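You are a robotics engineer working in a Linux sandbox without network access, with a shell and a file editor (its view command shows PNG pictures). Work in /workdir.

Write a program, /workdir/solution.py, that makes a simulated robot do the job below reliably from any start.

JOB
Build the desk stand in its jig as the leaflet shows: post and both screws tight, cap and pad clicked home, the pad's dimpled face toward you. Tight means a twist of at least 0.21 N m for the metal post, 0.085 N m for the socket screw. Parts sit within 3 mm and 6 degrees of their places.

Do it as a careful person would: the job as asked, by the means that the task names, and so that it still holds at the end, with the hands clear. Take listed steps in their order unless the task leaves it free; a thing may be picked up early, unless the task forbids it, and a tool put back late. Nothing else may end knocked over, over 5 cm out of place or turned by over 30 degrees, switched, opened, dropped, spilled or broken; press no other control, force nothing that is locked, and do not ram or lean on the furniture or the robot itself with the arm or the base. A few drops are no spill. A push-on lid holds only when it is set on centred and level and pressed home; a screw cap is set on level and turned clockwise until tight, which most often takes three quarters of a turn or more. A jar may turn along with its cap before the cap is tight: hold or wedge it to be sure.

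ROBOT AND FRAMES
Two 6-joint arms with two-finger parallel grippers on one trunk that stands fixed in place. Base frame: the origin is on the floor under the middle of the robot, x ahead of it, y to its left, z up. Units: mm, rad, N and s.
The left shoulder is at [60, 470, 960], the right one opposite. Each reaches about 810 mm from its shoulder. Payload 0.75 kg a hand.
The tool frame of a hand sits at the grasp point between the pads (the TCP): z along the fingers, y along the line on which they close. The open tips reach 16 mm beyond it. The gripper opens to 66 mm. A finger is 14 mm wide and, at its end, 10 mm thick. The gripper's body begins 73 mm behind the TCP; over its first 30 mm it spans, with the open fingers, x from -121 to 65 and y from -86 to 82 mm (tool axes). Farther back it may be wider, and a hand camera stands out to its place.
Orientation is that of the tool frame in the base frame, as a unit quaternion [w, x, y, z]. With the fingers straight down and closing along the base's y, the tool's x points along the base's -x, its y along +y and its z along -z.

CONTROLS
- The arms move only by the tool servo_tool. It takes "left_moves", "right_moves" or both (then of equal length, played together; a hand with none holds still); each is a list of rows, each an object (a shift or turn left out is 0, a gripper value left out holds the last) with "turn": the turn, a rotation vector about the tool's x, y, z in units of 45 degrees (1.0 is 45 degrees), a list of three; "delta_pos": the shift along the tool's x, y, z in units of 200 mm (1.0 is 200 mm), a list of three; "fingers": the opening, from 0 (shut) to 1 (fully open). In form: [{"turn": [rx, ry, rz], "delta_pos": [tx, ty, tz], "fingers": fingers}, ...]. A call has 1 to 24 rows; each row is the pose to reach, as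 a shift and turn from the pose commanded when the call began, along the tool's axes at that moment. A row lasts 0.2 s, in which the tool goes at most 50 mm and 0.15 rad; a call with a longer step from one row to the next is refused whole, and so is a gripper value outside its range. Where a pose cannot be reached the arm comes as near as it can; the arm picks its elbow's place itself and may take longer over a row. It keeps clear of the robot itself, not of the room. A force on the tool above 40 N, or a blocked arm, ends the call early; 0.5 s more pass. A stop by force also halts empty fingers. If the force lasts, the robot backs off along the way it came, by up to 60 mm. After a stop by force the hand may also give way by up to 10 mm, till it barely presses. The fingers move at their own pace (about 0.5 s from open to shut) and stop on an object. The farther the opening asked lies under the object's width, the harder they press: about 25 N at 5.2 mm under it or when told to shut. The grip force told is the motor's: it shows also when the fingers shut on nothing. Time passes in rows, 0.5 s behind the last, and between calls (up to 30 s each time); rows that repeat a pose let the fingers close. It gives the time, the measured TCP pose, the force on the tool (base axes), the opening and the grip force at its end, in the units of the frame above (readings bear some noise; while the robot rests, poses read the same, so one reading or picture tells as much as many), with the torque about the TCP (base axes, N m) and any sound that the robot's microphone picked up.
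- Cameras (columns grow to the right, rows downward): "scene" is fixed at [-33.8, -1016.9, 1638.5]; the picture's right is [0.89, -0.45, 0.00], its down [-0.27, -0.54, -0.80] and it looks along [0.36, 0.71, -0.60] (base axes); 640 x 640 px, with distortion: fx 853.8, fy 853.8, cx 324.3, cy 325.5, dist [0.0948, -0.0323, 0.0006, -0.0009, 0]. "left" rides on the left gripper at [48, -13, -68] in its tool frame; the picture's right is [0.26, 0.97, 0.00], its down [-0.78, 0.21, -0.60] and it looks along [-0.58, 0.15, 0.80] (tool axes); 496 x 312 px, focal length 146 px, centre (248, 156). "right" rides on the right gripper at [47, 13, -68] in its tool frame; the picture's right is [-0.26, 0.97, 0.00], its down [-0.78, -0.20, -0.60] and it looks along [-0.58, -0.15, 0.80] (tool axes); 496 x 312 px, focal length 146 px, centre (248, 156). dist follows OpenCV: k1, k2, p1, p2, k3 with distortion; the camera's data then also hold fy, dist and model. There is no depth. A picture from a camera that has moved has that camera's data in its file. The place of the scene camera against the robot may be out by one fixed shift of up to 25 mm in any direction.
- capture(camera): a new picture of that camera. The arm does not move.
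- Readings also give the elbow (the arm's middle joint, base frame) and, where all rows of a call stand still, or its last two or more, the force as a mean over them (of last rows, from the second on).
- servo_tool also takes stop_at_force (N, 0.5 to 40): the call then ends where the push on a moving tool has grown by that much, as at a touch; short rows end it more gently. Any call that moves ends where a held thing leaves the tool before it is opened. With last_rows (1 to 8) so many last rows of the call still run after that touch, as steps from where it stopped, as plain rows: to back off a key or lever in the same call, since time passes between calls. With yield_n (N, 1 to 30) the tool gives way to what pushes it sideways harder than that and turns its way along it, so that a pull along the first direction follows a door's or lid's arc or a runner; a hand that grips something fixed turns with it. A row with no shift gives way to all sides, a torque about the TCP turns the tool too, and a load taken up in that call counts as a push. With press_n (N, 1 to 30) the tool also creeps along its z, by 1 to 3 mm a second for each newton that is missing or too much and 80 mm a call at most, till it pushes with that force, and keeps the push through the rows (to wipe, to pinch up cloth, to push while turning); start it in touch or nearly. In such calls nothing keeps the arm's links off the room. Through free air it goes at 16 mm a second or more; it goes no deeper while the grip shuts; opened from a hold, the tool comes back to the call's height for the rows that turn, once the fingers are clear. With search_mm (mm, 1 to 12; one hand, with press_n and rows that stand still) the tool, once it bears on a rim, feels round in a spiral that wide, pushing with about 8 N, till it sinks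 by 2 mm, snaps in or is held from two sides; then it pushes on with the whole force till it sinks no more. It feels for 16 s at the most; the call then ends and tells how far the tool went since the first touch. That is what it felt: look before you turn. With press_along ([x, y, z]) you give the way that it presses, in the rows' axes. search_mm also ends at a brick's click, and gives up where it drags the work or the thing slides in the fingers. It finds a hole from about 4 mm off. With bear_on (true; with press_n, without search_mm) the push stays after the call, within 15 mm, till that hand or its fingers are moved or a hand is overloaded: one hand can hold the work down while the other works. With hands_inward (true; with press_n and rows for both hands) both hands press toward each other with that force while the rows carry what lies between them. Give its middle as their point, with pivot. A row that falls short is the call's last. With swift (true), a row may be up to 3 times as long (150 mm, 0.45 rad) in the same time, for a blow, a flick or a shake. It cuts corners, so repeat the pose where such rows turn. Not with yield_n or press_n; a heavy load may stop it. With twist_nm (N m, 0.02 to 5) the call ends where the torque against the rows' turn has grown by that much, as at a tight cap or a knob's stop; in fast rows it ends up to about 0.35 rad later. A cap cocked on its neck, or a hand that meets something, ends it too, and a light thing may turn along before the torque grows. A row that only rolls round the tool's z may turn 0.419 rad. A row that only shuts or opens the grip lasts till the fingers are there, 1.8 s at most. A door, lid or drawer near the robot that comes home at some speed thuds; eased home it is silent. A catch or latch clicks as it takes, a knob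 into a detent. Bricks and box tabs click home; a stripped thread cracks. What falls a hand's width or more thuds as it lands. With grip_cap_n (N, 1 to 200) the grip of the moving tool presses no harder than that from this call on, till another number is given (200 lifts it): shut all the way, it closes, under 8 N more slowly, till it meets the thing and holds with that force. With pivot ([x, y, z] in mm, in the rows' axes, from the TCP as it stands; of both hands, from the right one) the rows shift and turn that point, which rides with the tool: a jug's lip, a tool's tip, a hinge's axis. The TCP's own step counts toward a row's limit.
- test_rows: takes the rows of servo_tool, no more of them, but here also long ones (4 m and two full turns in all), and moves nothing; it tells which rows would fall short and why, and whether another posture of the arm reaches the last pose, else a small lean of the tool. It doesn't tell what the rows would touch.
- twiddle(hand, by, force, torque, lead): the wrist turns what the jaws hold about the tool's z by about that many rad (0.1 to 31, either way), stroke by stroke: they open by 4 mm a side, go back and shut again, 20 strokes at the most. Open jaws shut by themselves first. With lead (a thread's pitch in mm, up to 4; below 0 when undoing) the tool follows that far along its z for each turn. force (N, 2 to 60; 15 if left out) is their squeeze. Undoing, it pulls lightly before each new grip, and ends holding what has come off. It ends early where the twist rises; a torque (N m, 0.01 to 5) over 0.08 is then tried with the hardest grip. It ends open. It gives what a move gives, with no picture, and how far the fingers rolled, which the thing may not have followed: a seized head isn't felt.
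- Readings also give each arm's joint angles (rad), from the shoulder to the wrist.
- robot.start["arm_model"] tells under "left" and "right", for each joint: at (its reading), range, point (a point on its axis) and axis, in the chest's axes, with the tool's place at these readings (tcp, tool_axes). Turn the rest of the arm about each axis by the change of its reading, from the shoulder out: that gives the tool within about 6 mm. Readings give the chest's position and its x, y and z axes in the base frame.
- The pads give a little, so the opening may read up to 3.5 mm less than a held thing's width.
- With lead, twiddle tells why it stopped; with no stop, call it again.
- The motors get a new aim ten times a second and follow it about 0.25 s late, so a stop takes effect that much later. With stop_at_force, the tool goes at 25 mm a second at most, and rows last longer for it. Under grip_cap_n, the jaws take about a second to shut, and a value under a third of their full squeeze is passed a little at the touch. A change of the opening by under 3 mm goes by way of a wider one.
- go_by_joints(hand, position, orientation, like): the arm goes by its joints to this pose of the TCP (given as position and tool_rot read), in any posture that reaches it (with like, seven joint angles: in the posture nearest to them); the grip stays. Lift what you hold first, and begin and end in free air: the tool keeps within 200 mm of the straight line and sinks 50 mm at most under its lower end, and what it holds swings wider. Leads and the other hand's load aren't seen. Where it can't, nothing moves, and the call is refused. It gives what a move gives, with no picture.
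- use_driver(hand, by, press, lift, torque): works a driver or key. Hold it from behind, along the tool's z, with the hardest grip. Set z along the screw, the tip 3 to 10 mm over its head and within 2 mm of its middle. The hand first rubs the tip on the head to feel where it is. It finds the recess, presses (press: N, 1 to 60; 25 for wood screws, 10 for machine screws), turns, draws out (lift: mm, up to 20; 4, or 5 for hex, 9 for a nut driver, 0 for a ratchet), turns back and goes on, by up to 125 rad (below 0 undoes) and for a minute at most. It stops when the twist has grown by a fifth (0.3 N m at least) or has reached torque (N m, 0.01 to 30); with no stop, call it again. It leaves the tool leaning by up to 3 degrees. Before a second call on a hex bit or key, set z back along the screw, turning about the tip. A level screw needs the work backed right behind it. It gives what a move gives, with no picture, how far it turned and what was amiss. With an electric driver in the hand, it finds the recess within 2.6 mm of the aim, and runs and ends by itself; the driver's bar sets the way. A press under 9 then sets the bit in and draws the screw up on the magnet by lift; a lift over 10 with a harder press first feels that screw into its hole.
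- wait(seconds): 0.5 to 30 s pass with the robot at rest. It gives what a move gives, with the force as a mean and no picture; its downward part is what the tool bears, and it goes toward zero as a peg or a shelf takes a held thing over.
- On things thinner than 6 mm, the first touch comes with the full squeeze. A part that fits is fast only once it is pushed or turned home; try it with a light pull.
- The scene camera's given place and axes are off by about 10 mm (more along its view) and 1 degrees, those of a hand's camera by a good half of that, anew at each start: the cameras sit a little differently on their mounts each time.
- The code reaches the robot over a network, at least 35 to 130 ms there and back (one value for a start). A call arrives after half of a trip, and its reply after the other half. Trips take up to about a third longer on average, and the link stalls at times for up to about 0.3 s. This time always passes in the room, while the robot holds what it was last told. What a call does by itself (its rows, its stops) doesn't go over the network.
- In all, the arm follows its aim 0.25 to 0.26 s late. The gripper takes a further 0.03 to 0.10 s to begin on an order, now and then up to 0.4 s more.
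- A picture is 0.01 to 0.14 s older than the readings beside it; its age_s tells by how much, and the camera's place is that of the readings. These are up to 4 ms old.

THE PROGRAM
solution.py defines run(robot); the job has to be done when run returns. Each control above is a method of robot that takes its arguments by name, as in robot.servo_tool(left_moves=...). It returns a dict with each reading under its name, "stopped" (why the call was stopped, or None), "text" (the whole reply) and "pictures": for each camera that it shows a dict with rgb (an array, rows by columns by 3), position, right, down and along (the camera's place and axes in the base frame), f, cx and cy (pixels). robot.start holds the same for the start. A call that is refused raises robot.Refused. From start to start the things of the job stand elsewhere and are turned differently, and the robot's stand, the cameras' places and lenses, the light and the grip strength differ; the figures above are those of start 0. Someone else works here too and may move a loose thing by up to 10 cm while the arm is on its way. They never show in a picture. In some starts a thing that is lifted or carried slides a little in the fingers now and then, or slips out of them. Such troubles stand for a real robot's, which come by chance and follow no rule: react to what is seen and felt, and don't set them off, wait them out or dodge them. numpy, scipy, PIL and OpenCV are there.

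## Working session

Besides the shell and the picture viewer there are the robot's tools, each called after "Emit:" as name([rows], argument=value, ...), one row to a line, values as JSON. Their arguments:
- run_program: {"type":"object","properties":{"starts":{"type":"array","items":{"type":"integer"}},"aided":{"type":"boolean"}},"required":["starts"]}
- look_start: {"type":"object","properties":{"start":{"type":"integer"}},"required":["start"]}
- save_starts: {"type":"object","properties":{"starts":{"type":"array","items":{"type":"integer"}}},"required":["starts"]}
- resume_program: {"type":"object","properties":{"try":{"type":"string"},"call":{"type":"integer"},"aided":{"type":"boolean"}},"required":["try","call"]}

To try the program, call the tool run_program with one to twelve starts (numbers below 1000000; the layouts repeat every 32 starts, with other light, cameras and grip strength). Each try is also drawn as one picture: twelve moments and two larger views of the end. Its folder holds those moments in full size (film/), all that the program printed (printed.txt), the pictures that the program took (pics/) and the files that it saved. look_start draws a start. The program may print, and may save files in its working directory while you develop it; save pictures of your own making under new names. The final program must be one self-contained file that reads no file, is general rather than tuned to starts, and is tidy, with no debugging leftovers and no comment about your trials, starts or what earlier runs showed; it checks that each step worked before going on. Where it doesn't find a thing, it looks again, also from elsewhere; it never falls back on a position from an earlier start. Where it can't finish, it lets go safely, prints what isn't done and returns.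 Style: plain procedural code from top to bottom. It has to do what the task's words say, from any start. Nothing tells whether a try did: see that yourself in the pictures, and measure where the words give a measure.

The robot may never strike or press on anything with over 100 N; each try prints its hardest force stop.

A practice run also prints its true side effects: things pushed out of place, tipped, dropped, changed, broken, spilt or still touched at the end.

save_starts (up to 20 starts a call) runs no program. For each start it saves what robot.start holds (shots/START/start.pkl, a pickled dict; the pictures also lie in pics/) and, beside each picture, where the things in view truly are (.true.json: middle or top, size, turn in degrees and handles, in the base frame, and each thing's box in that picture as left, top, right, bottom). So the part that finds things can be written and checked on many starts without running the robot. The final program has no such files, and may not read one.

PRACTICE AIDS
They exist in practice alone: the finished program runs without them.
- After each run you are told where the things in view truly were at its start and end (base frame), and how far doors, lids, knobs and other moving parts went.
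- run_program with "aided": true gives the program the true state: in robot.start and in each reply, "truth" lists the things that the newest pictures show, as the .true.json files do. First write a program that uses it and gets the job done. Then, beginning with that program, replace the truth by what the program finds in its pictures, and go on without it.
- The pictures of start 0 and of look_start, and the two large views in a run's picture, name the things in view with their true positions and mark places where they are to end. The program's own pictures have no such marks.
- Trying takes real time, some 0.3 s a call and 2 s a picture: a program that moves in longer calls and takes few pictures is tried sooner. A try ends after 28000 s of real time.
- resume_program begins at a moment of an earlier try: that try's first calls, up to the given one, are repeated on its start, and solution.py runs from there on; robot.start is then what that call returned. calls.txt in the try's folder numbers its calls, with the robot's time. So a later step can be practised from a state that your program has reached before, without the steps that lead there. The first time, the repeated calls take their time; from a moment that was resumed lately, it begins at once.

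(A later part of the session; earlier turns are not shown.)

View /workdir/v/a.png

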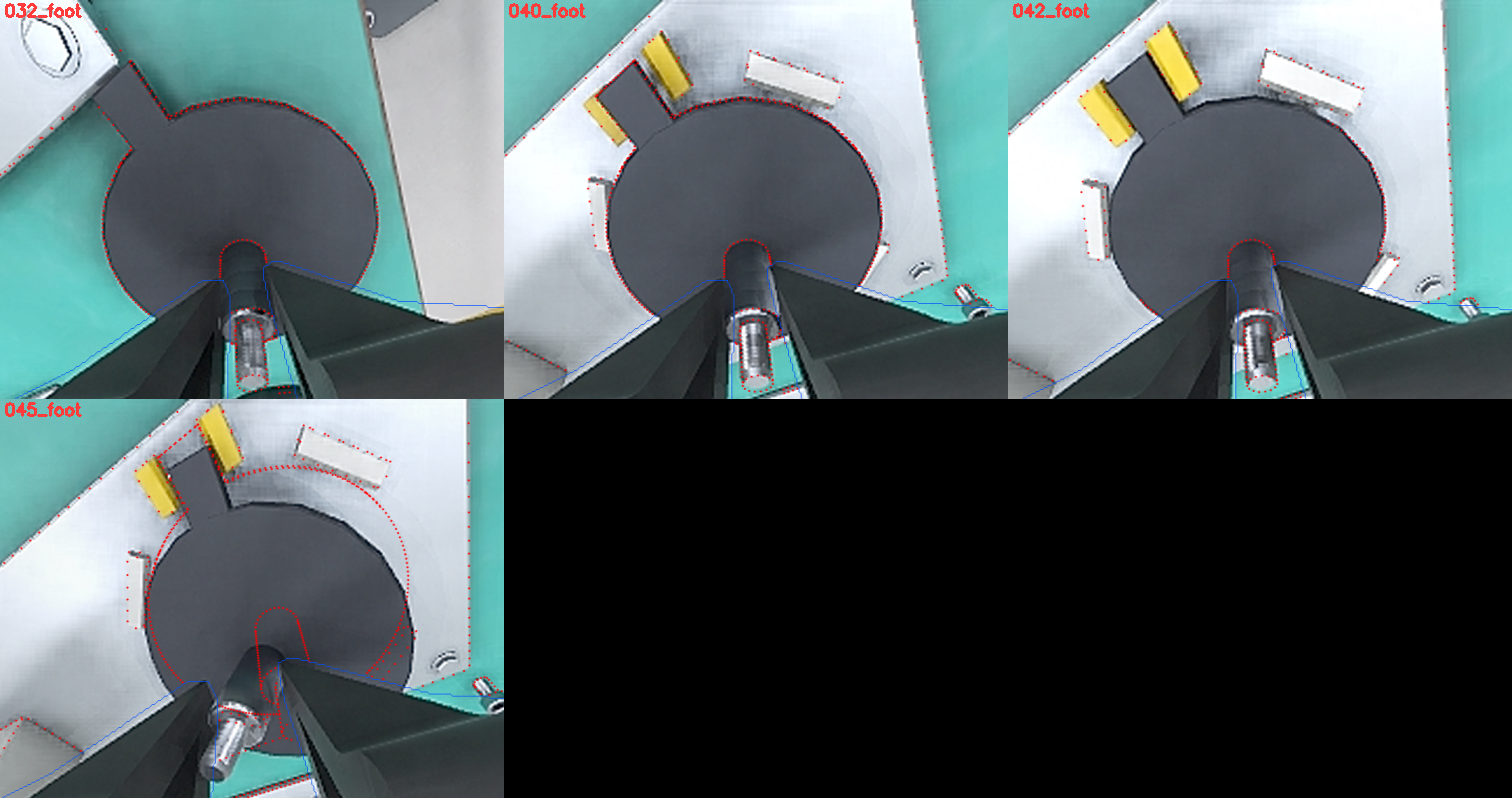

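```bash
cd /workdir; ls; wc -l src/*.py *.py
```

```text
__pycache__
ba.py
ba2.py
build.py
c1.pkl
c1.py
c2.py
c3.pkl
c3.py
c3w.pkl
c4.py
cal.py
calls.py
dbg.py
dev.py
ex.py
f1.py
f2.pkl
f2.py
f3.py
hooks.py
kin.py
main.py
o1.txt
o2.txt
ortho.py
pics
r1.py
runs
shots
show.py
solution.py
src
start0
t1.py
t2.py
t3.py
t4.py
tracer.py
v
vis.py
   269 src/p1_geometry.py
   143 src/p2_filter.py
   243 src/p3_sight.py
   150 src/p4_motion.py
   119 src/p5_finding.py
   172 src/p6_handling.py
    54 ba.py
    35 ba2.py
     3 build.py
     9 c1.py
    17 c2.py
    13 c3.py
    14 c4.py
   122 cal.py
     7 calls.py
    23 dbg.py
    30 dev.py
    62 ex.py
    17 f1.py
    59 f2.py
     8 f3.py
    48 hooks.py
    20 kin.py
  1094 main.py
    19 ortho.py
    13 r1.py
     4 show.py
    32 solution.py
    27 t1.py
    24 t2.py
    40 t3.py
    17 t4.py
    42 tracer.py
    76 vis.py
  3025 total
```

```bash
cd /workdir; cat src/p1_geometry.py
```

```text
"""Builds the desk stand of the leaflet in its jig.

The hand cameras are matched against edge models of the parts. One Kalman filter holds the
errors of both arms and the pose of every thing, so a held part and its seat are always
known against each other. Lengths are in mm, angles in rad, poses are 4 x 4 matrices.
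"""
import cv2
import numpy as np
from scipy.spatial.transform import Rotation

# ---------------------------------------------------------------- poses

DEG = np.pi / 180
UP = np.array([0., 0., 1.])
DOWN = np.diag([-1., 1., -1.])
FREE = 1e4


def frame(R=np.eye(3), p=(0, 0, 0)):
    T = np.eye(4)
    T[:3, :3], T[:3, 3] = R, p
    return T


def rot_y(a):
    c, s = np.cos(a), np.sin(a)
    return np.array([[c, 0, s], [0, 1, 0], [-s, 0, c]])


def rot_z(a):
    c, s = np.cos(a), np.sin(a)
    return np.array([[c, -s, 0], [s, c, 0], [0, 0, 1]])


def at(x=0., y=0., z=0., yaw=0.):
    return frame(rot_z(yaw), (x, y, z))


def yaw_of(T):
    return np.arctan2(T[1, 0], T[0, 0])


def wrap(a):
    return (a + np.pi) % (2 * np.pi) - np.pi


def invert(T):
    return frame(T[:3, :3].T, -T[:3, 3] @ T[:3, :3])


def apply(T, points):
    return points @ T[:3, :3].T + T[:3, 3]


def from_twist(d):
    return frame(Rotation.from_rotvec(d[3:]).as_matrix(), d[:3])


def to_twist(T):
    return np.r_[T[:3, 3], Rotation.from_matrix(T[:3, :3]).as_rotvec()]


def adjoint(T):
    A = np.zeros((6, 6))
    A[:3, :3] = A[3:, 3:] = T[:3, :3]
    A[:3, 3:] = np.cross(T[:3, 3], T[:3, :3].T).T
    return A


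def spread(side, height, lean, turn):
    """Standard deviations of a pose: mm sideways, mm upward, degrees of lean and of turn."""
    return np.array([side, side, height, lean * DEG, lean * DEG, turn * DEG])


# ---------------------------------------------------------------- the robot

HANDS = ('left', 'right')
OTHER = {'left': 'right', 'right': 'left'}
SIDE = {'left': -1, 'right': 1}
SHOULDER = {'left': np.array([60., 470., 960.]), 'right': np.array([60., -470., 960.])}
UPPER_ARM, FOREARM, WRIST = np.array([60., 0., 300.]), 300., 199.7
JOINT_LOW = np.array([-2.9, -1.7, 0.3, -2.9, 0.15, -2.9])
JOINT_HIGH = np.array([2.9, 1.17, 3.0, 2.9, 2.1, 2.9])
OPENING = 66.
MOUNT = {hand: frame(Rotation.from_matrix([[-.2560 * s, -.7750, -.5778], [.9667, -.2053 * s, -.1530 * s],
                                           [0, -.5977, .8017]]).as_matrix(), (48, 12.9 * s, -67.6))
         for hand, s in SIDE.items()}
# A finger in tool axes, y counted outward from its gripping face: the hulls of its two halves, its clear edges.
FINGER_BLADE = np.array([[7.3, .2, 16.8], [.4, .1, 16.6], [-2.4, .7, 11.6], [9.7, 3.4, 13.9], [18.2, 21.2, -27.4],
                         [-23, 6.3, -46.4], [22, 7.4, -55], [-26, 7, -64], [22, 7, -62]])
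FINGER_ROOT = np.array([[18.2, 21.2, -27.4], [20, 31, -36], [22, 41, -48], [22, 45, -60], [22, 7.4, -55], [0, 9, -62]])
FINGER_EDGES = np.array([[[7.3, .25, 16.77], [.43, .15, 16.55], [3, 1, 8]],
                         [[-2.37, .68, 11.63], [-22.96, 6.29, -46.42], [0, 2, 0]],
                         [[9.67, 3.39, 13.85], [18.15, 21.2, -27.43], [10, 4, -15]],
                         [[5.63, 3.61, -13.82], [10.53, 6.2, -39.86], [14, 5, -25]],
                         [[21.98, 7.41, -55.19], [.26, 9.52, -54.76], [10, 8, -62]],
                         [[13.7, 6.67, -45.32], [20.88, 7.58, -53.01], [22, 6, -42]]])


def chain(hand, q):
    """The tool's pose at joint angles q, each joint's axis and a point on it, and the links' directions."""
    s, shoulder = SIDE[hand], SHOULDER[hand]
    R1 = rot_z(s * q[0]) @ rot_y(q[1])
    R3 = R1 @ rot_y(q[2]) @ rot_z(s * q[3])
    R5 = R3 @ rot_y(q[4]) @ rot_z(s * q[5])
    elbow = shoulder + R1 @ UPPER_ARM
    wrist = elbow + FOREARM * R3[:, 2]
    axes = np.array([s * UP, R1[:, 1], R1[:, 1], s * R3[:, 2], R3[:, 1], s * R5[:, 2]])
    points = np.array([shoulder, shoulder, elbow, wrist, wrist, wrist])
    links = np.array([(elbow - shoulder) / FOREARM, R3[:, 2], R5[:, 2], R5[:, 0]])
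    return frame(R5, wrist + WRIST * R5[:, 2]), axes, points, links


def joints_for(hand, T):
    s, R = SIDE[hand], T[:3, :3]
    w = T[:3, 3] - WRIST * R[:, 2] - SHOULDER[hand]
    upper, crook = np.linalg.norm(UPPER_ARM), np.arctan2(UPPER_ARM[0], UPPER_ARM[2])
    bend = np.arccos(np.clip((w @ w - upper ** 2 - FOREARM ** 2) / (2 * upper * FOREARM), -1, 1))
    waist = np.arctan2(w[1], w[0])
    lean = np.arctan2(np.hypot(w[0], w[1]), w[2]) - np.arctan2(FOREARM * np.sin(bend), upper + FOREARM * np.cos(bend))
    M = (rot_z(waist) @ rot_y(lean + bend)).T @ R
    return np.array([s * waist, lean - crook, bend + crook, s * np.arctan2(M[1, 2], M[0, 2]),
                     np.arccos(np.clip(M[2, 2], -1, 1)), s * np.arctan2(M[2, 1], -M[2, 0])])


def stretch(hand, T):
    return np.linalg.norm(T[:3, 3] - WRIST * T[:3, 2] - SHOULDER[hand])


# ---------------------------------------------------------------- the things

TABLE = 750.
DISC, BLOCK = 0, 1


def disc(x, y, z0, z1, radius, hole=0., edged=True):
    return DISC, x, y, z0, z1, radius, hole, 0., edged


def block(x, y, z0, z1, length, width, yaw=0., edged=True):
    return BLOCK, x, y, z0, z1, length / 2, width / 2, yaw * DEG, edged


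def tower(x, length, top):
    return [block(x, 0, 8, top, length, 33.6)] + [block(x, y, top, top + 5.5, length, 4.5) for y in (-14.55, 14.55)]


BOARD_POSTS = -107.5 + 43 * np.arange(6)
SHAPES = {
    'jig': [block(68, 0, 0, 8, 263, 122)] + tower(136.5, 28, 142) + tower(175.5, 20, 158.5)
    + [block(48.6 * np.cos(a * DEG), 48.6 * np.sin(a * DEG), 8, 12, 5.5, 24, a) for a in (45, 135, 225, 315)]
    + [block(x, -52.3, 8, 13, 6, 11) for x in (-9.4, 9.4)],
    'tray': [block(0, 0, 0, 3, 165, 70)] + [s for x in (-47.5, 47.5) for s in (disc(x, 0, 3, 16, 13), disc(x, 0, 16, 21, 6.5))],
    'board': [block(0, 0, 0, 3, 250, 60)] + [disc(x, 0, 3, 16, 7.5) for x in BOARD_POSTS[:4]]
    + [disc(x, 0, 16, 21, 5.3) for x in BOARD_POSTS[:2]] + [disc(x, 0, 3, 17, 8.2, 3.7) for x in BOARD_POSTS[4:]],
    'rack': [block(0, -35, 0, 3, 180, 125)],
    'foot': [disc(0, 0, 0, 2.5, 45), block(0, -50, 0, 2.5, 12, 14), disc(0, 0, 2.5, 34.5, 7.8), disc(0, 0, 34.5, 52, 3.6)],
    'weight': [disc(0, 0, 0, 6, 28, 8.3)],
    'dome': [disc(0, 0, 0, 4, 45), disc(0, 0, 4, 14, 38, edged=False), disc(0, 0, 14, 24, 26, edged=False),
             disc(0, 0, 24, 33, 19.5, 7.9)],
    'post': [disc(0, 0, 0, 81, 16), disc(0, 0, 81, 111, 10.6)],
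    'sleeve': [disc(0, 0, 0, 80, 20, 17.2)],
    'collar': [disc(0, 0, 0, 19, 21, 11.9), block(30, 0, 0, 12, 30, 17.4), disc(50, 0, 0, 12, 12), disc(50, 0, 12, 30.5, 5.1, 3.2)],
    'cap': [disc(0, 0, 0, 11, 19.6), disc(0, 0, 11, 15, 12, edged=False)],
    'nylon': [disc(0, 0, 0, 2, 12, 5.8)],
    'arm': [disc(0, 0, 0, 12, 12, 6), block(40, 0, 0, 12, 66, 17.5), block(80.3, 0, 0, 12, 17.4, 24), disc(89, 0, 0, 12, 12),
            disc(89, 0, 12, 32, 5.1, 3.2)],
    'cup': [disc(0, 0, 0, 5, 11, 3.2)],
    'screw': [disc(0, 0, 0, 12, 3), disc(0, 0, 12, 18, 4.8)],
    'holder': [disc(0, 0, 0, 12, 12, 6), block(15, 0, 0, 12, 14, 17.5), block(34, 0, 0, 3, 24, 24), block(34, 0, 3, 32, 24, 17.5)],
    'pad': [block(0, 0, 19, 123, 86, 8), block(0, 0, 0, 19, 12, 4)],
}
FIXTURES = ('jig', 'tray', 'board', 'rack')
ROUND = ('weight', 'dome', 'post', 'sleeve', 'cap', 'nylon', 'cup', 'screw')


def kind_of(name):
    return name.rstrip('12')


def edge_points(solids, eye, step):
    """Points and directions along the edges that the solids show to an eye."""
    points, ways, owners = [], [], []

    def line(a, b, owner):
        a, b = np.array(a, float), np.array(b, float)
        length = np.linalg.norm(b - a)
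        n = int(length / step + .5)
        if n:
            points.append(a + np.outer((np.arange(n) + .5) / n, b - a))
            ways.append(np.tile((b - a) / length, (n, 1)))
            owners.append(np.full(n, owner))

    for owner, (form, x, y, z0, z1, a, b, yaw, edged) in enumerate(solids):
        if edged and form == DISC:
            for r in (a, b) if b else (a,):
                t = np.linspace(0, 2 * np.pi, max(12, int(2 * np.pi * r / step)), endpoint=False)
                for z in (z0, z1):
                    points.append(np.c_[x + r * np.cos(t), y + r * np.sin(t), np.full(len(t), z)])
                    ways.append(np.c_[-np.sin(t), np.cos(t), 0 * t])
                    owners.append(np.full(len(t), owner))
            away = np.hypot(eye[0] - x, eye[1] - y)
            for s in (-1, 1) if away > 1.05 * a else ():
                t = np.arctan2(eye[1] - y, eye[0] - x) + s * np.arccos(a / away)
                foot = x + a * np.cos(t), y + a * np.sin(t)
                line((*foot, z0), (*foot, z1), owner)
        elif edged:
            corners = np.array([[a, b], [-a, b], [-a, -b], [a, -b]]) @ rot_z(yaw)[:2, :2].T + [x, y]
            for i in range(4):
                line((*corners[i], z0), (*corners[i], z1), owner)
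                for z in (z0, z1):
                    line((*corners[i], z), (*corners[i - 1], z), owner)
    points, ways, owners = np.vstack(points), np.vstack(ways), np.concatenate(owners)
    tops = np.array([s[4] for s in solids])[owners]
    keep = np.ones(len(points), bool)
    for k, solid in enumerate(solids):
        keep &= (owners == k) | (tops > solid[4] + .3) | (clearance([solid], points) > .05)
    return points[keep], ways[keep]


def clearance(solids, points):
    """How far each point lies outside the solids (below zero: inside)."""
    nearest = np.full(points.shape[:-1], FREE)
    for form, x, y, z0, z1, a, b, yaw, _ in solids:
        p = points[..., :2] - [x, y]
        if form == DISC:
            r = np.hypot(p[..., 0], p[..., 1])
            side = np.maximum(r - a, b - r) if b else r - a
        else:
            side = (abs(p @ rot_z(yaw)[:2, :2]) - [a, b]).max(-1)
        nearest = np.minimum(nearest, np.maximum(side, np.maximum(z0 - points[..., 2], points[..., 2] - z1)))
    return nearest


def hidden(solids, points, eye, grow):
    """Which points the solids, grown a little, hide from an eye."""
    out = np.zeros(len(points), bool)
    sight = eye - points + 1e-9
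    for form, x, y, z0, z1, a, b, yaw, _ in solids:
        u, v = (z0 - grow - points[:, 2]) / sight[:, 2], (z1 + grow - points[:, 2]) / sight[:, 2]
        enter, leave = np.maximum(np.minimum(u, v), 0), np.minimum(np.maximum(u, v), 1)
        p, d = points[:, :2] - [x, y], sight[:, :2]
        if form == DISC:
            dd, pd = (d * d).sum(1), (p * d).sum(1)
            half = np.sqrt(np.maximum(pd * pd - dd * ((p * p).sum(1) - (a + grow) ** 2), 0))
            enter, leave = np.maximum(enter, (-pd - half) / dd), np.minimum(leave, (half - pd) / dd)
            hit = leave > enter
            if b:
                hit &= np.maximum(np.hypot(*(p + d * enter[:, None]).T), np.hypot(*(p + d * leave[:, None]).T)) > b - grow
        else:
            R, size = rot_z(yaw)[:2, :2], np.array([a, b]) + grow
            u, v = (-size - p @ R) / (d @ R), (size - p @ R) / (d @ R)
            hit = np.minimum(leave, np.maximum(u, v).min(1)) > np.maximum(enter, np.minimum(u, v).max(1))
        out |= hit
    return out


def extent(solids):
    """The middle and the radius of a ball round the solids."""
    ends = np.array([[x + sx * reach, y + sy * reach, z] for form, x, y, z0, z1, a, b, _, _ in solids
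                     for reach in [np.hypot(a, b) if form == BLOCK else a]
                     for sx, sy in ((1, 0), (-1, 0), (0, 1), (0, -1)) for z in (z0, z1)])
    middle = (ends.min(0) + ends.max(0)) / 2
    return middle, np.linalg.norm(ends - middle, axis=1).max()


BALL = {kind: extent(solids) for kind, solids in SHAPES.items()}
```

```bash
cd /workdir; cat src/p2_filter.py src/p3_sight.py
```

```text
# ---------------------------------------------------------------- what is known, and how well

NAMES = ('jig', 'tray', 'board', 'rack', 'foot', 'weight1', 'weight2', 'dome', 'post', 'sleeve', 'collar', 'cap',
         'nylon1', 'nylon2', 'arm', 'cup1', 'cup2', 'screw1', 'screw2', 'holder', 'pad')
# The errors of an arm: joint offsets, play in the joints, sag (joint, link that loads it), the camera's seat.
SAG = ((1, 0), (1, 1), (1, 2), (2, 1), (2, 2), (3, 2), (4, 2), (3, 3), (4, 3), (5, 3))
PLAY, DRIFT = .17 * DEG, .1 * DEG
ARM_SPREAD = np.r_[np.array([1.2, 1.2, 1.2, 2, 2, 2]) * DEG, [PLAY] * 6,
                   np.array([.6, .7, .4, .6, .5, 1.2, 1.2, .4, .4, .4]) * DEG, spread(5, 6.5, .5, .5)]
ARM_SIZE = len(ARM_SPREAD)
SLOT = {hand: i * ARM_SIZE + np.arange(ARM_SIZE) for i, hand in enumerate(HANDS)}
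SLOT.update({name: 2 * ARM_SIZE + 6 * i + np.arange(6) for i, name in enumerate(NAMES)})
SIZE = 2 * ARM_SIZE + 6 * len(NAMES)

state = {}
things = {}


def begin(robot):
    things.clear()
    state.clear()
    state.update(robot=robot, reply=robot.start, random=np.random.default_rng(0), built=[],
                 errors={hand: np.zeros(ARM_SIZE) for hand in HANDS}, joints={hand: np.zeros(6) for hand in HANDS},
                 cov=np.diag(np.r_[ARM_SPREAD, ARM_SPREAD, np.zeros(6 * len(NAMES))] ** 2))
    take_reply(robot.start)


def take_reply(reply):
    state['reply'] = reply
    for hand in HANDS:
        w, x, y, z = reply[hand + '_tool_rot']
        set_joints(hand, joints_for(hand, frame(Rotation.from_quat([x, y, z, w]).as_matrix(), reply[hand + '_position'])))
    return reply


def gap_of(hand):
    return state['reply'][hand + '_finger_gap']


def set_joints(hand, q):
    """Notes new joint readings. The play of each joint that moved is unknown again, and its offset drifts."""
    moved = abs(q - state['joints'][hand])
    kept = np.exp(-.25 * (moved / PLAY) ** 2)
    offsets, slots, cov = SLOT[hand][:6], SLOT[hand][6:12], state['cov']
    cov[offsets, offsets] += DRIFT ** 2 * np.minimum(moved + moved.mean(), 1)
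    cov[slots] *= kept[:, None]
    cov[:, slots] *= kept
    cov[slots, slots] += PLAY ** 2 * (1 - kept ** 2)
    state['errors'][hand][6:12] *= kept
    state['joints'][hand] = q


def error_basis(hand, q):
    _, axes, _, links = chain(hand, q)
    moments = axes @ np.cross(UP, links).T
    basis = np.c_[np.eye(6), np.eye(6), np.zeros((6, len(SAG)))]
    for k, (joint, link) in enumerate(SAG):
        basis[joint, 12 + k] = moments[joint, link]
    return basis


def locate(name):
    """The true pose of a hand, a thing or the room (None), and how it hangs on the filter's state."""
    J = np.zeros((6, SIZE))
    if name is None:
        return np.eye(4), J
    if name in HANDS:
        q = state['joints'][name]
        basis = error_basis(name, q)
        T, axes, points, _ = chain(name, q + basis @ state['errors'][name][:-6])
        J[:, SLOT[name][:-6]] = np.c_[np.cross(points, axes), axes].T @ basis
        return T, J
    T, J = locate(things[name]['on'])
    T = T @ things[name]['pose']
    J[:, SLOT[name]] = adjoint(T)
    return T, J


def pose_of(name):
    return pose_of(things[name]['on']) @ things[name]['pose'] if name in things else locate(name)[0]


def camera_seat(hand):
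    d = state['errors'][hand][-6:]
    return frame(from_twist(d)[:3, :3] @ MOUNT[hand][:3, :3], MOUNT[hand][:3, 3] + d[:3])


def locate_camera(hand):
    T, J = locate(hand)
    seat = camera_seat(hand)
    J[:, SLOT[hand][-6:]] = adjoint(T @ frame(p=seat[:3, 3]))
    return T @ seat, J


def correct(J, information, twist):
    """Kalman step for a measured twist that hangs on the state by J."""
    PJ = state['cov'] @ J.T
    gain = PJ @ np.linalg.solve(np.eye(6) + information @ J @ PJ, information)
    change, cov = gain @ twist, state['cov'] - gain @ PJ.T
    state['cov'] = (cov + cov.T) / 2
    for hand in HANDS:
        state['errors'][hand] += change[SLOT[hand]]
    for name, thing in things.items():
        thing['pose'] = thing['pose'] @ from_twist(change[SLOT[name]])


def loosen(name, deviations, axes=np.eye(4)):
    """Adds doubt to a thing's pose, given in axes that are placed in the thing's own frame."""
    A = adjoint(axes)
    state['cov'][np.ix_(SLOT[name], SLOT[name])] += A @ np.diag(deviations ** 2) @ A.T


def put(name, on, pose, deviations):
    """Starts a thing afresh at a pose on another one."""
    things[name] = {'on': on, 'pose': pose}
    state['cov'][SLOT[name]] = 0
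    state['cov'][:, SLOT[name]] = 0
    loosen(name, deviations)


def hand_over(name, on):
    """From now on the thing rides on another one, or on a hand, or on the room."""
    (T, J), (base, base_J) = locate(name), locate(on)
    A = np.eye(SIZE)
    A[SLOT[name]] = adjoint(invert(T)) @ (J - base_J)
    state['cov'] = A @ state['cov'] @ A.T
    things[name] = {'on': on, 'pose': invert(base) @ T}


def pin(name, spot, base, place, deviations):
    """Tells the filter that a spot of a thing lies at a place of its base, within the deviations."""
    (T, J), (B, base_J) = locate(name), locate(base)
    T, B = T @ spot, B @ place
    correct(adjoint(invert(B)) @ (J - base_J), np.diag(deviations ** -2.), -to_twist(invert(B) @ T))


def doubt(name, base, spot=np.eye(4)):
    """Standard deviations of a spot of a thing against its base."""
    (T, J), (_, base_J) = locate(name), locate(base)
    J = adjoint(invert(T @ spot)) @ (J - base_J)
    return np.sqrt(np.diag(J @ state['cov'] @ J.T))


# ---------------------------------------------------------------- seeing

def project(view, points):
    """Pixels of points given in the camera's frame."""
    return view['f'] * points[..., :2] / np.maximum(points[..., 2:], 1) + view['centre']


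def sample(image, pixels, way=cv2.INTER_LINEAR):
    pixels = pixels.astype(np.float32)
    return cv2.remap(image, pixels[..., 0], pixels[..., 1], way, borderMode=cv2.BORDER_REPLICATE)


def finger_points(points, side, gap):
    return (points + [0, gap / 2, 0]) * [1, side, 1]


def view_from(hand, picture):
    """A picture made ready for matching: its gradients, its thin edges and the pixels free of the fingers."""
    axes = Rotation.from_matrix(np.array([picture['right'], picture['down'], picture['along']]).T).as_matrix()
    view = {'hand': hand, 'rgb': picture['rgb'], 'gap': gap_of(hand), 'f': picture['f'],
            'centre': np.array([picture['cx'], picture['cy']]) - .5,
            'joints': joints_for(hand, frame(axes, picture['position']) @ invert(MOUNT[hand]))}
    smooth = cv2.GaussianBlur(255 * (picture['rgb'].astype(np.float32) / 255) ** .8, (0, 0), .7)
    gx, gy = view['gradient'] = cv2.Sobel(smooth, -1, 1, 0) / 8, cv2.Sobel(smooth, -1, 0, 1) / 8
    double = np.dstack([(gx * gx - gy * gy).mean(2), 2 * (gx * gy).mean(2)])
    strength, angle = np.hypot(double[..., 0], double[..., 1]) ** .5, np.arctan2(double[..., 1], double[..., 0]) / 2
    grid, step = np.dstack(np.mgrid[:angle.shape[0], :angle.shape[1]][::-1]), np.dstack([np.cos(angle), np.sin(angle)])
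    ridge = (strength > 2) & (strength >= sample(strength, grid + step)) & (strength >= sample(strength, grid - step))
    covered = np.zeros(angle.shape, np.uint8)
    for side in (-1, 1):
        for half in (FINGER_BLADE, FINGER_ROOT):
            hull = project(view, apply(invert(camera_seat(hand)), finger_points(half, side, view['gap'])))
            cv2.fillConvexPoly(covered, cv2.convexHull(hull.round().astype(np.int32)), 1)
    view['free'] = cv2.dilate(covered, np.ones((5, 5))) == 0
    view['edges'] = (double * (view['free'] * ridge / (strength * (strength + 8) + 1e-6))[..., None]).astype(np.float32)
    colour = cv2.GaussianBlur(picture['rgb'].astype(np.float32), (0, 0), .6)
    green = (colour[..., 1] - colour[..., 0]) / (colour[..., 1] + 15)
    mat = view['free'] & (green > .25) & (colour[..., 1] > 70)
    mat_green, mat_light = (np.median(green[mat]), np.median(colour[mat, 1])) if mat.sum() > 300 else (.5, 160)
    dark = np.clip((.8 - colour[..., 1] / mat_light) / .25, 0, 1)
    spot = np.clip(2.5 * (1 - colour[..., 1] / (cv2.medianBlur(picture['rgb'][..., 1].copy(), 21) + 1.)), 0, 1)
    view['tones'] = np.dstack([np.clip(2 * green / mat_green - .6, 0, 1) * (1 - dark), dark, spot, view['free']]).astype(np.float32)
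    return view


def snapshot(hand):
    view = view_from(hand, state['robot'].capture(camera=hand)['pictures'][hand])
    set_joints(hand, view['joints'])
    return view


def finger_outline(view, seat):
    """Pixels along the clear edges of the open fingers, their outward normals, and which are the long ones."""
    pixels, normals, long = [], [], []
    for side in (-1, 1):
        near = side == SIDE[view['hand']]
        for k, edge in enumerate(FINGER_EDGES):
            if near and k == 3:
                continue
            a, b, inner = apply(invert(seat), finger_points(edge, side, view['gap']))
            share = (.25 if near else .6) if k == 4 else 1
            line = project(view, a + np.outer(np.linspace(0, share, 16 if k else 4), b - a))
            normal = (line[-1] - line[0])[::-1] * [-1, 1] / np.linalg.norm(line[-1] - line[0])
            pixels.append(line)
            normals += [normal * np.sign(normal @ (line[0] - project(view, inner)))] * len(line)
            long += [k < 3] * len(line)
    return np.vstack(pixels), np.array(normals), np.array(long)


def seat_camera(view):
    """Finds how the camera sits on its hand from the outline of the fingers."""
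    hand = view['hand']
    grey = cv2.GaussianBlur(view['rgb'].astype(np.float32).mean(2), (0, 0), .6)
    flat = cv2.GaussianBlur(np.clip(grey, 30, 90), (0, 0), 2)
    place = frame(p=MOUNT[hand][:3, 3])

    def outline(d):
        return finger_outline(view, place @ from_twist(d) @ invert(place) @ MOUNT[hand])

    def contrast(d):
        pixels, normals, long = outline(d)
        return (sample(flat, (pixels + 4 * normals)[None, long]) - sample(flat, (pixels - 4 * normals)[None, long])).mean()

    d = np.zeros(6)
    for step, n in ((4, 3), (2, 1), (1, 1)):
        d = max((d + np.r_[shift * step, 0, 0, 0] for shift in np.mgrid[-n:n + 1, -n:n + 1, -n:n + 1].reshape(3, -1).T), key=contrast)
    prior = np.diag(ARM_SPREAD[-6:] ** -2.)
    for reach in (7, 5, 4, 3, 3, 2, 2):
        pixels, normals, _ = outline(d)
        steps = np.arange(-reach - 1, reach + 1.01, .25)
        profile = sample(grey, pixels[:, None] + steps[:, None] * normals[:, None])
        rise, steps = profile[:, 4:] - profile[:, :-4], steps[2:-2]
        merit = rise * (sample(grey, pixels[:, None] + (steps[:, None] - 3) * normals[:, None]) < 80)
        best = merit.argmax(1)
        peak = np.maximum(rise - rise[np.arange(len(best)), best, None] / 2, 0) * (abs(steps - steps[best, None]) < 2.1)
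        offset = (peak * steps).sum(1) / (peak.sum(1) + 1e-9)
        inside = ((pixels > 5) & (pixels < np.array(grey.shape[::-1]) - 6)).all(1)
        weight = inside * (merit.max(1) > 12) / (1 + (3 * offset / reach) ** 2) ** 2
        H = np.array([((outline(d + 1e-4 * e)[0] - pixels) * normals).sum(1) / 1e-4 for e in np.eye(6)]).T
        information = H.T @ (H * weight[:, None])
        d = d + np.linalg.solve(information + prior, H.T @ (weight * offset) - prior @ d)
    state['errors'][hand][-6:] = d
    state['cov'][np.ix_(SLOT[hand][-6:], SLOT[hand][-6:])] = (
        np.linalg.inv(information + prior) + np.diag(spread(.3, .4, .1, .1) ** 2))


def visible_edges(view, camera, name, pose, margin=2.):
    """The edge points of a thing that the view shows: points, their directions and their weights."""
    solids, (middle, radius) = SHAPES[kind_of(name)], BALL[kind_of(name)]
    seen = invert(camera) @ pose
    eye = invert(seen)[:3, 3]
    distance = np.linalg.norm(eye - middle)
    step = max(1.2, distance / 75, radius / 40)
    points, ways = edge_points(solids, eye, step)
    ahead = apply(seen, points)
    pixels = project(view, ahead)
    keep = (ahead[:, 2] > 20) & ((pixels > 4) & (pixels < np.array(view['free'].shape[::-1]) - 5)).all(1)
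    keep[keep] = view['free'][tuple(pixels[keep].round().astype(int).T[::-1])]
    keep[keep] = ~hidden(solids, points[keep], eye, -.15)
    for other in things:
        if other != name and keep.any():
            into = invert(pose_of(other)) @ pose
            other_middle, other_radius = BALL[kind_of(other)]
            way = apply(invert(into), other_middle) - eye
            along = np.clip(way @ (middle - eye) / distance ** 2, 0, 1)
            if np.linalg.norm(way - along * (middle - eye)) < other_radius + radius:
                grow = margin if {things[other]['on'], things.get(name, {}).get('on')} & set(HANDS) else -.15
                keep[keep] = ~hidden(SHAPES[kind_of(other)], apply(into, points[keep]), apply(into, eye), grow)
    points, ways = points[keep], ways[keep]
    length = np.linalg.norm(project(view, apply(seen, points + step * ways)) - pixels[keep], axis=1)
    return points, ways, np.minimum(length / 1.8, 1)


def edge_layout(view, seen, points, ways):
    """Pixels and normals of edge points, and how the pixels move with a twist of the thing."""
    ahead = apply(seen, points)
    pixels = project(view, ahead)
    lens = np.zeros((len(points), 2, 3))
    lens[:, 0, 0] = lens[:, 1, 1] = 1
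    lens[:, :, 2] = -ahead[:, :2] / ahead[:, 2:]
    lens = (lens * view['f'] / ahead[:, 2, None, None]) @ seen[:3, :3]
    along = np.einsum('nij,nj->ni', lens, ways)
    normals = along[:, ::-1] * [-1, 1] / (np.linalg.norm(along, axis=1, keepdims=True) + 1e-9)
    return pixels, normals, np.concatenate([lens, np.cross(points[:, None], lens)], axis=2)


def doubled(normals):
    return np.stack([normals[..., 0] ** 2 - normals[..., 1] ** 2, 2 * normals[..., 0] * normals[..., 1]], axis=-1)


def widened(edges, blur):
    edges = cv2.GaussianBlur(edges, (0, 0), blur) * (2.5 * blur)
    return edges / np.maximum(1, np.hypot(edges[..., :1], edges[..., 1:]))


def edge_offsets(view, pixels, normals, width):
    """How far along its normal the nearest fitting edge lies from each pixel, and how clear it is."""
    steps = np.arange(-np.ceil(5 * width + 2), np.ceil(5 * width + 2) + 1) / 2
    gx, gy = (sample(g, pixels[:, None] + steps[:, None] * normals[:, None], cv2.INTER_CUBIC) for g in view['gradient'])
    nx, ny = normals[:, 0, None, None], normals[:, 1, None, None]
    along, across = np.sqrt(((gx * nx + gy * ny) ** 2).mean(2)), np.sqrt(((gy * nx - gx * ny) ** 2).mean(2))
    middle = along[:, 1:-1]
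    peak = (middle > along[:, :-2]) & (middle >= along[:, 2:]) & (across[:, 1:-1] < .6 * middle) & (middle > 2)
    merit = peak * middle / (middle + 20) * np.exp(-.5 * (steps[1:-1] / (width + .4)) ** 2)
    best, rows = merit.argmax(1), np.arange(len(pixels))
    a, b, c = (along[rows, best + k] for k in range(3))
    return steps[best + 1] + .25 * (a - c) / np.minimum(a - 2 * b + c, -1e-6), peak[rows, best] * b / (b + 8)


def search(view, seen, edges, cov):
    """The twist, within the doubt, that lays the edge points best on the picture's edges."""
    random = state['random']
    points, ways, weights = (e[::len(edges[0]) // 130 + 1] for e in edges)
    pixels, normals, motion = edge_layout(view, seen, points, ways)
    values, vectors = np.linalg.eigh(cov)
    root = vectors * np.sqrt(np.maximum(values, 0))
    effect = np.einsum('ni,nij->nj', normals, motion) @ root * np.sqrt(weights / weights.sum())[:, None]
    _, sizes, basis = np.linalg.svd(effect, full_matrices=False)
    root, sizes = (root @ basis.T)[:, sizes > .5], sizes[sizes > .5]
    if not len(sizes):
        return np.zeros(6)
    count = int(np.clip(30 * np.prod(np.maximum(sizes, 1)), 200, 3000))
    trials = random.normal(0, 1.3, (count, len(sizes)))
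    blur = np.clip(sizes[0] / 4, 1.2, 4)
    for _ in range(4):
        moved = pixels + (motion.reshape(-1, 6) @ root @ trials.T).T.reshape(len(trials), -1, 2)
        fit = (sample(widened(view['edges'], blur), moved) * doubled(normals)).sum(2) @ weights / weights.sum()
        best = trials[np.argsort(.004 * (trials ** 2).sum(1) - fit)[:24]]
        trials = np.vstack([best] + [best + random.normal(0, 1, best.shape) * np.minimum(.7 * blur / sizes, .6) for _ in range(14)])
        blur = max(.9, .65 * blur)
    return root @ best[0]


def match(view, camera, name, pose, cov):
    """Fits a thing's edges to a view. Gives the twist to the fit, its information, its support and its size."""
    edges = visible_edges(view, camera, name, pose)
    if edges[2].sum() < 8:
        return None
    twist = search(view, invert(camera) @ pose, edges, cov)
    points, ways, weights = visible_edges(view, camera, name, pose @ from_twist(twist))
    if weights.sum() < 8:
        return None
    for width in (1.1, .9, .7, .6, .6):
        pixels, normals, motion = edge_layout(view, invert(camera) @ pose @ from_twist(twist), points, ways)
        offsets, clear = edge_offsets(view, pixels, normals, width)
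        H = np.einsum('ni,nij->nj', normals, motion)
        weight = weights * clear / (1 + (offsets / (1.3 * width)) ** 2) ** 2
        information, pull = H.T @ (H * weight[:, None]), H.T @ (weight * (offsets + H @ twist))
        twist = cov @ np.linalg.solve(np.eye(6) + 4 * information @ cov, 4 * pull)
    support = (weights * clear * np.exp(-.5 * (offsets / .8) ** 2)).sum() / weights.sum()
    measured = twist + np.linalg.solve(information + np.diag(spread(100, 100, 200, 200) ** -2.), pull - information @ twist)
    return {'twist': measured, 'fit': twist, 'information': information, 'support': support, 'size': weights.sum()}


def track(view, name, least=.25):
    """Refines a thing's pose, and the arm's errors, by a view. Gives the match, None where it isn't in view."""
    (camera, camera_J), (pose, J) = locate_camera(view['hand']), locate(name)
    middle, radius = BALL[kind_of(name)]
    way = apply(invert(pose), camera[:3, 3]) - middle
    distance = np.linalg.norm(way)
    if distance > 25 * radius or distance > 450 + radius or apply(invert(camera) @ pose, middle)[2] < -radius:
        return None
    J = adjoint(invert(pose)) @ (J - camera_J)
    # What the edge models themselves are good for: little doubt across the line of sight, more along it.
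    slack = np.diag(spread(.15 + distance / 600, .15 + distance / 600, 30 / radius, 20 / radius) ** 2)
    slack[:3, :3] += np.outer(way, way) * (.006 + .3 / (radius + 8)) ** 2
    slack = adjoint(frame(p=middle)) @ slack @ adjoint(frame(p=middle)).T
    found = match(view, camera, name, pose, J @ state['cov'] @ J.T + slack)
    if found and found['support'] > least:
        correct(J, np.linalg.solve(np.eye(6) + found['information'] @ slack, found['information']), found['twist'])
    return found


def look(hand, *names):
    """Takes a picture and tracks the fixtures, what is built and the named things. Gives their support."""
    view = snapshot(hand)
    support = {}
    for name in dict.fromkeys([name for name in (*FIXTURES, *state['built']) if name not in names] + list(names)):
        found = track(view, name) if name in things else None
        support[name] = found['support'] if found else None
    return support
```

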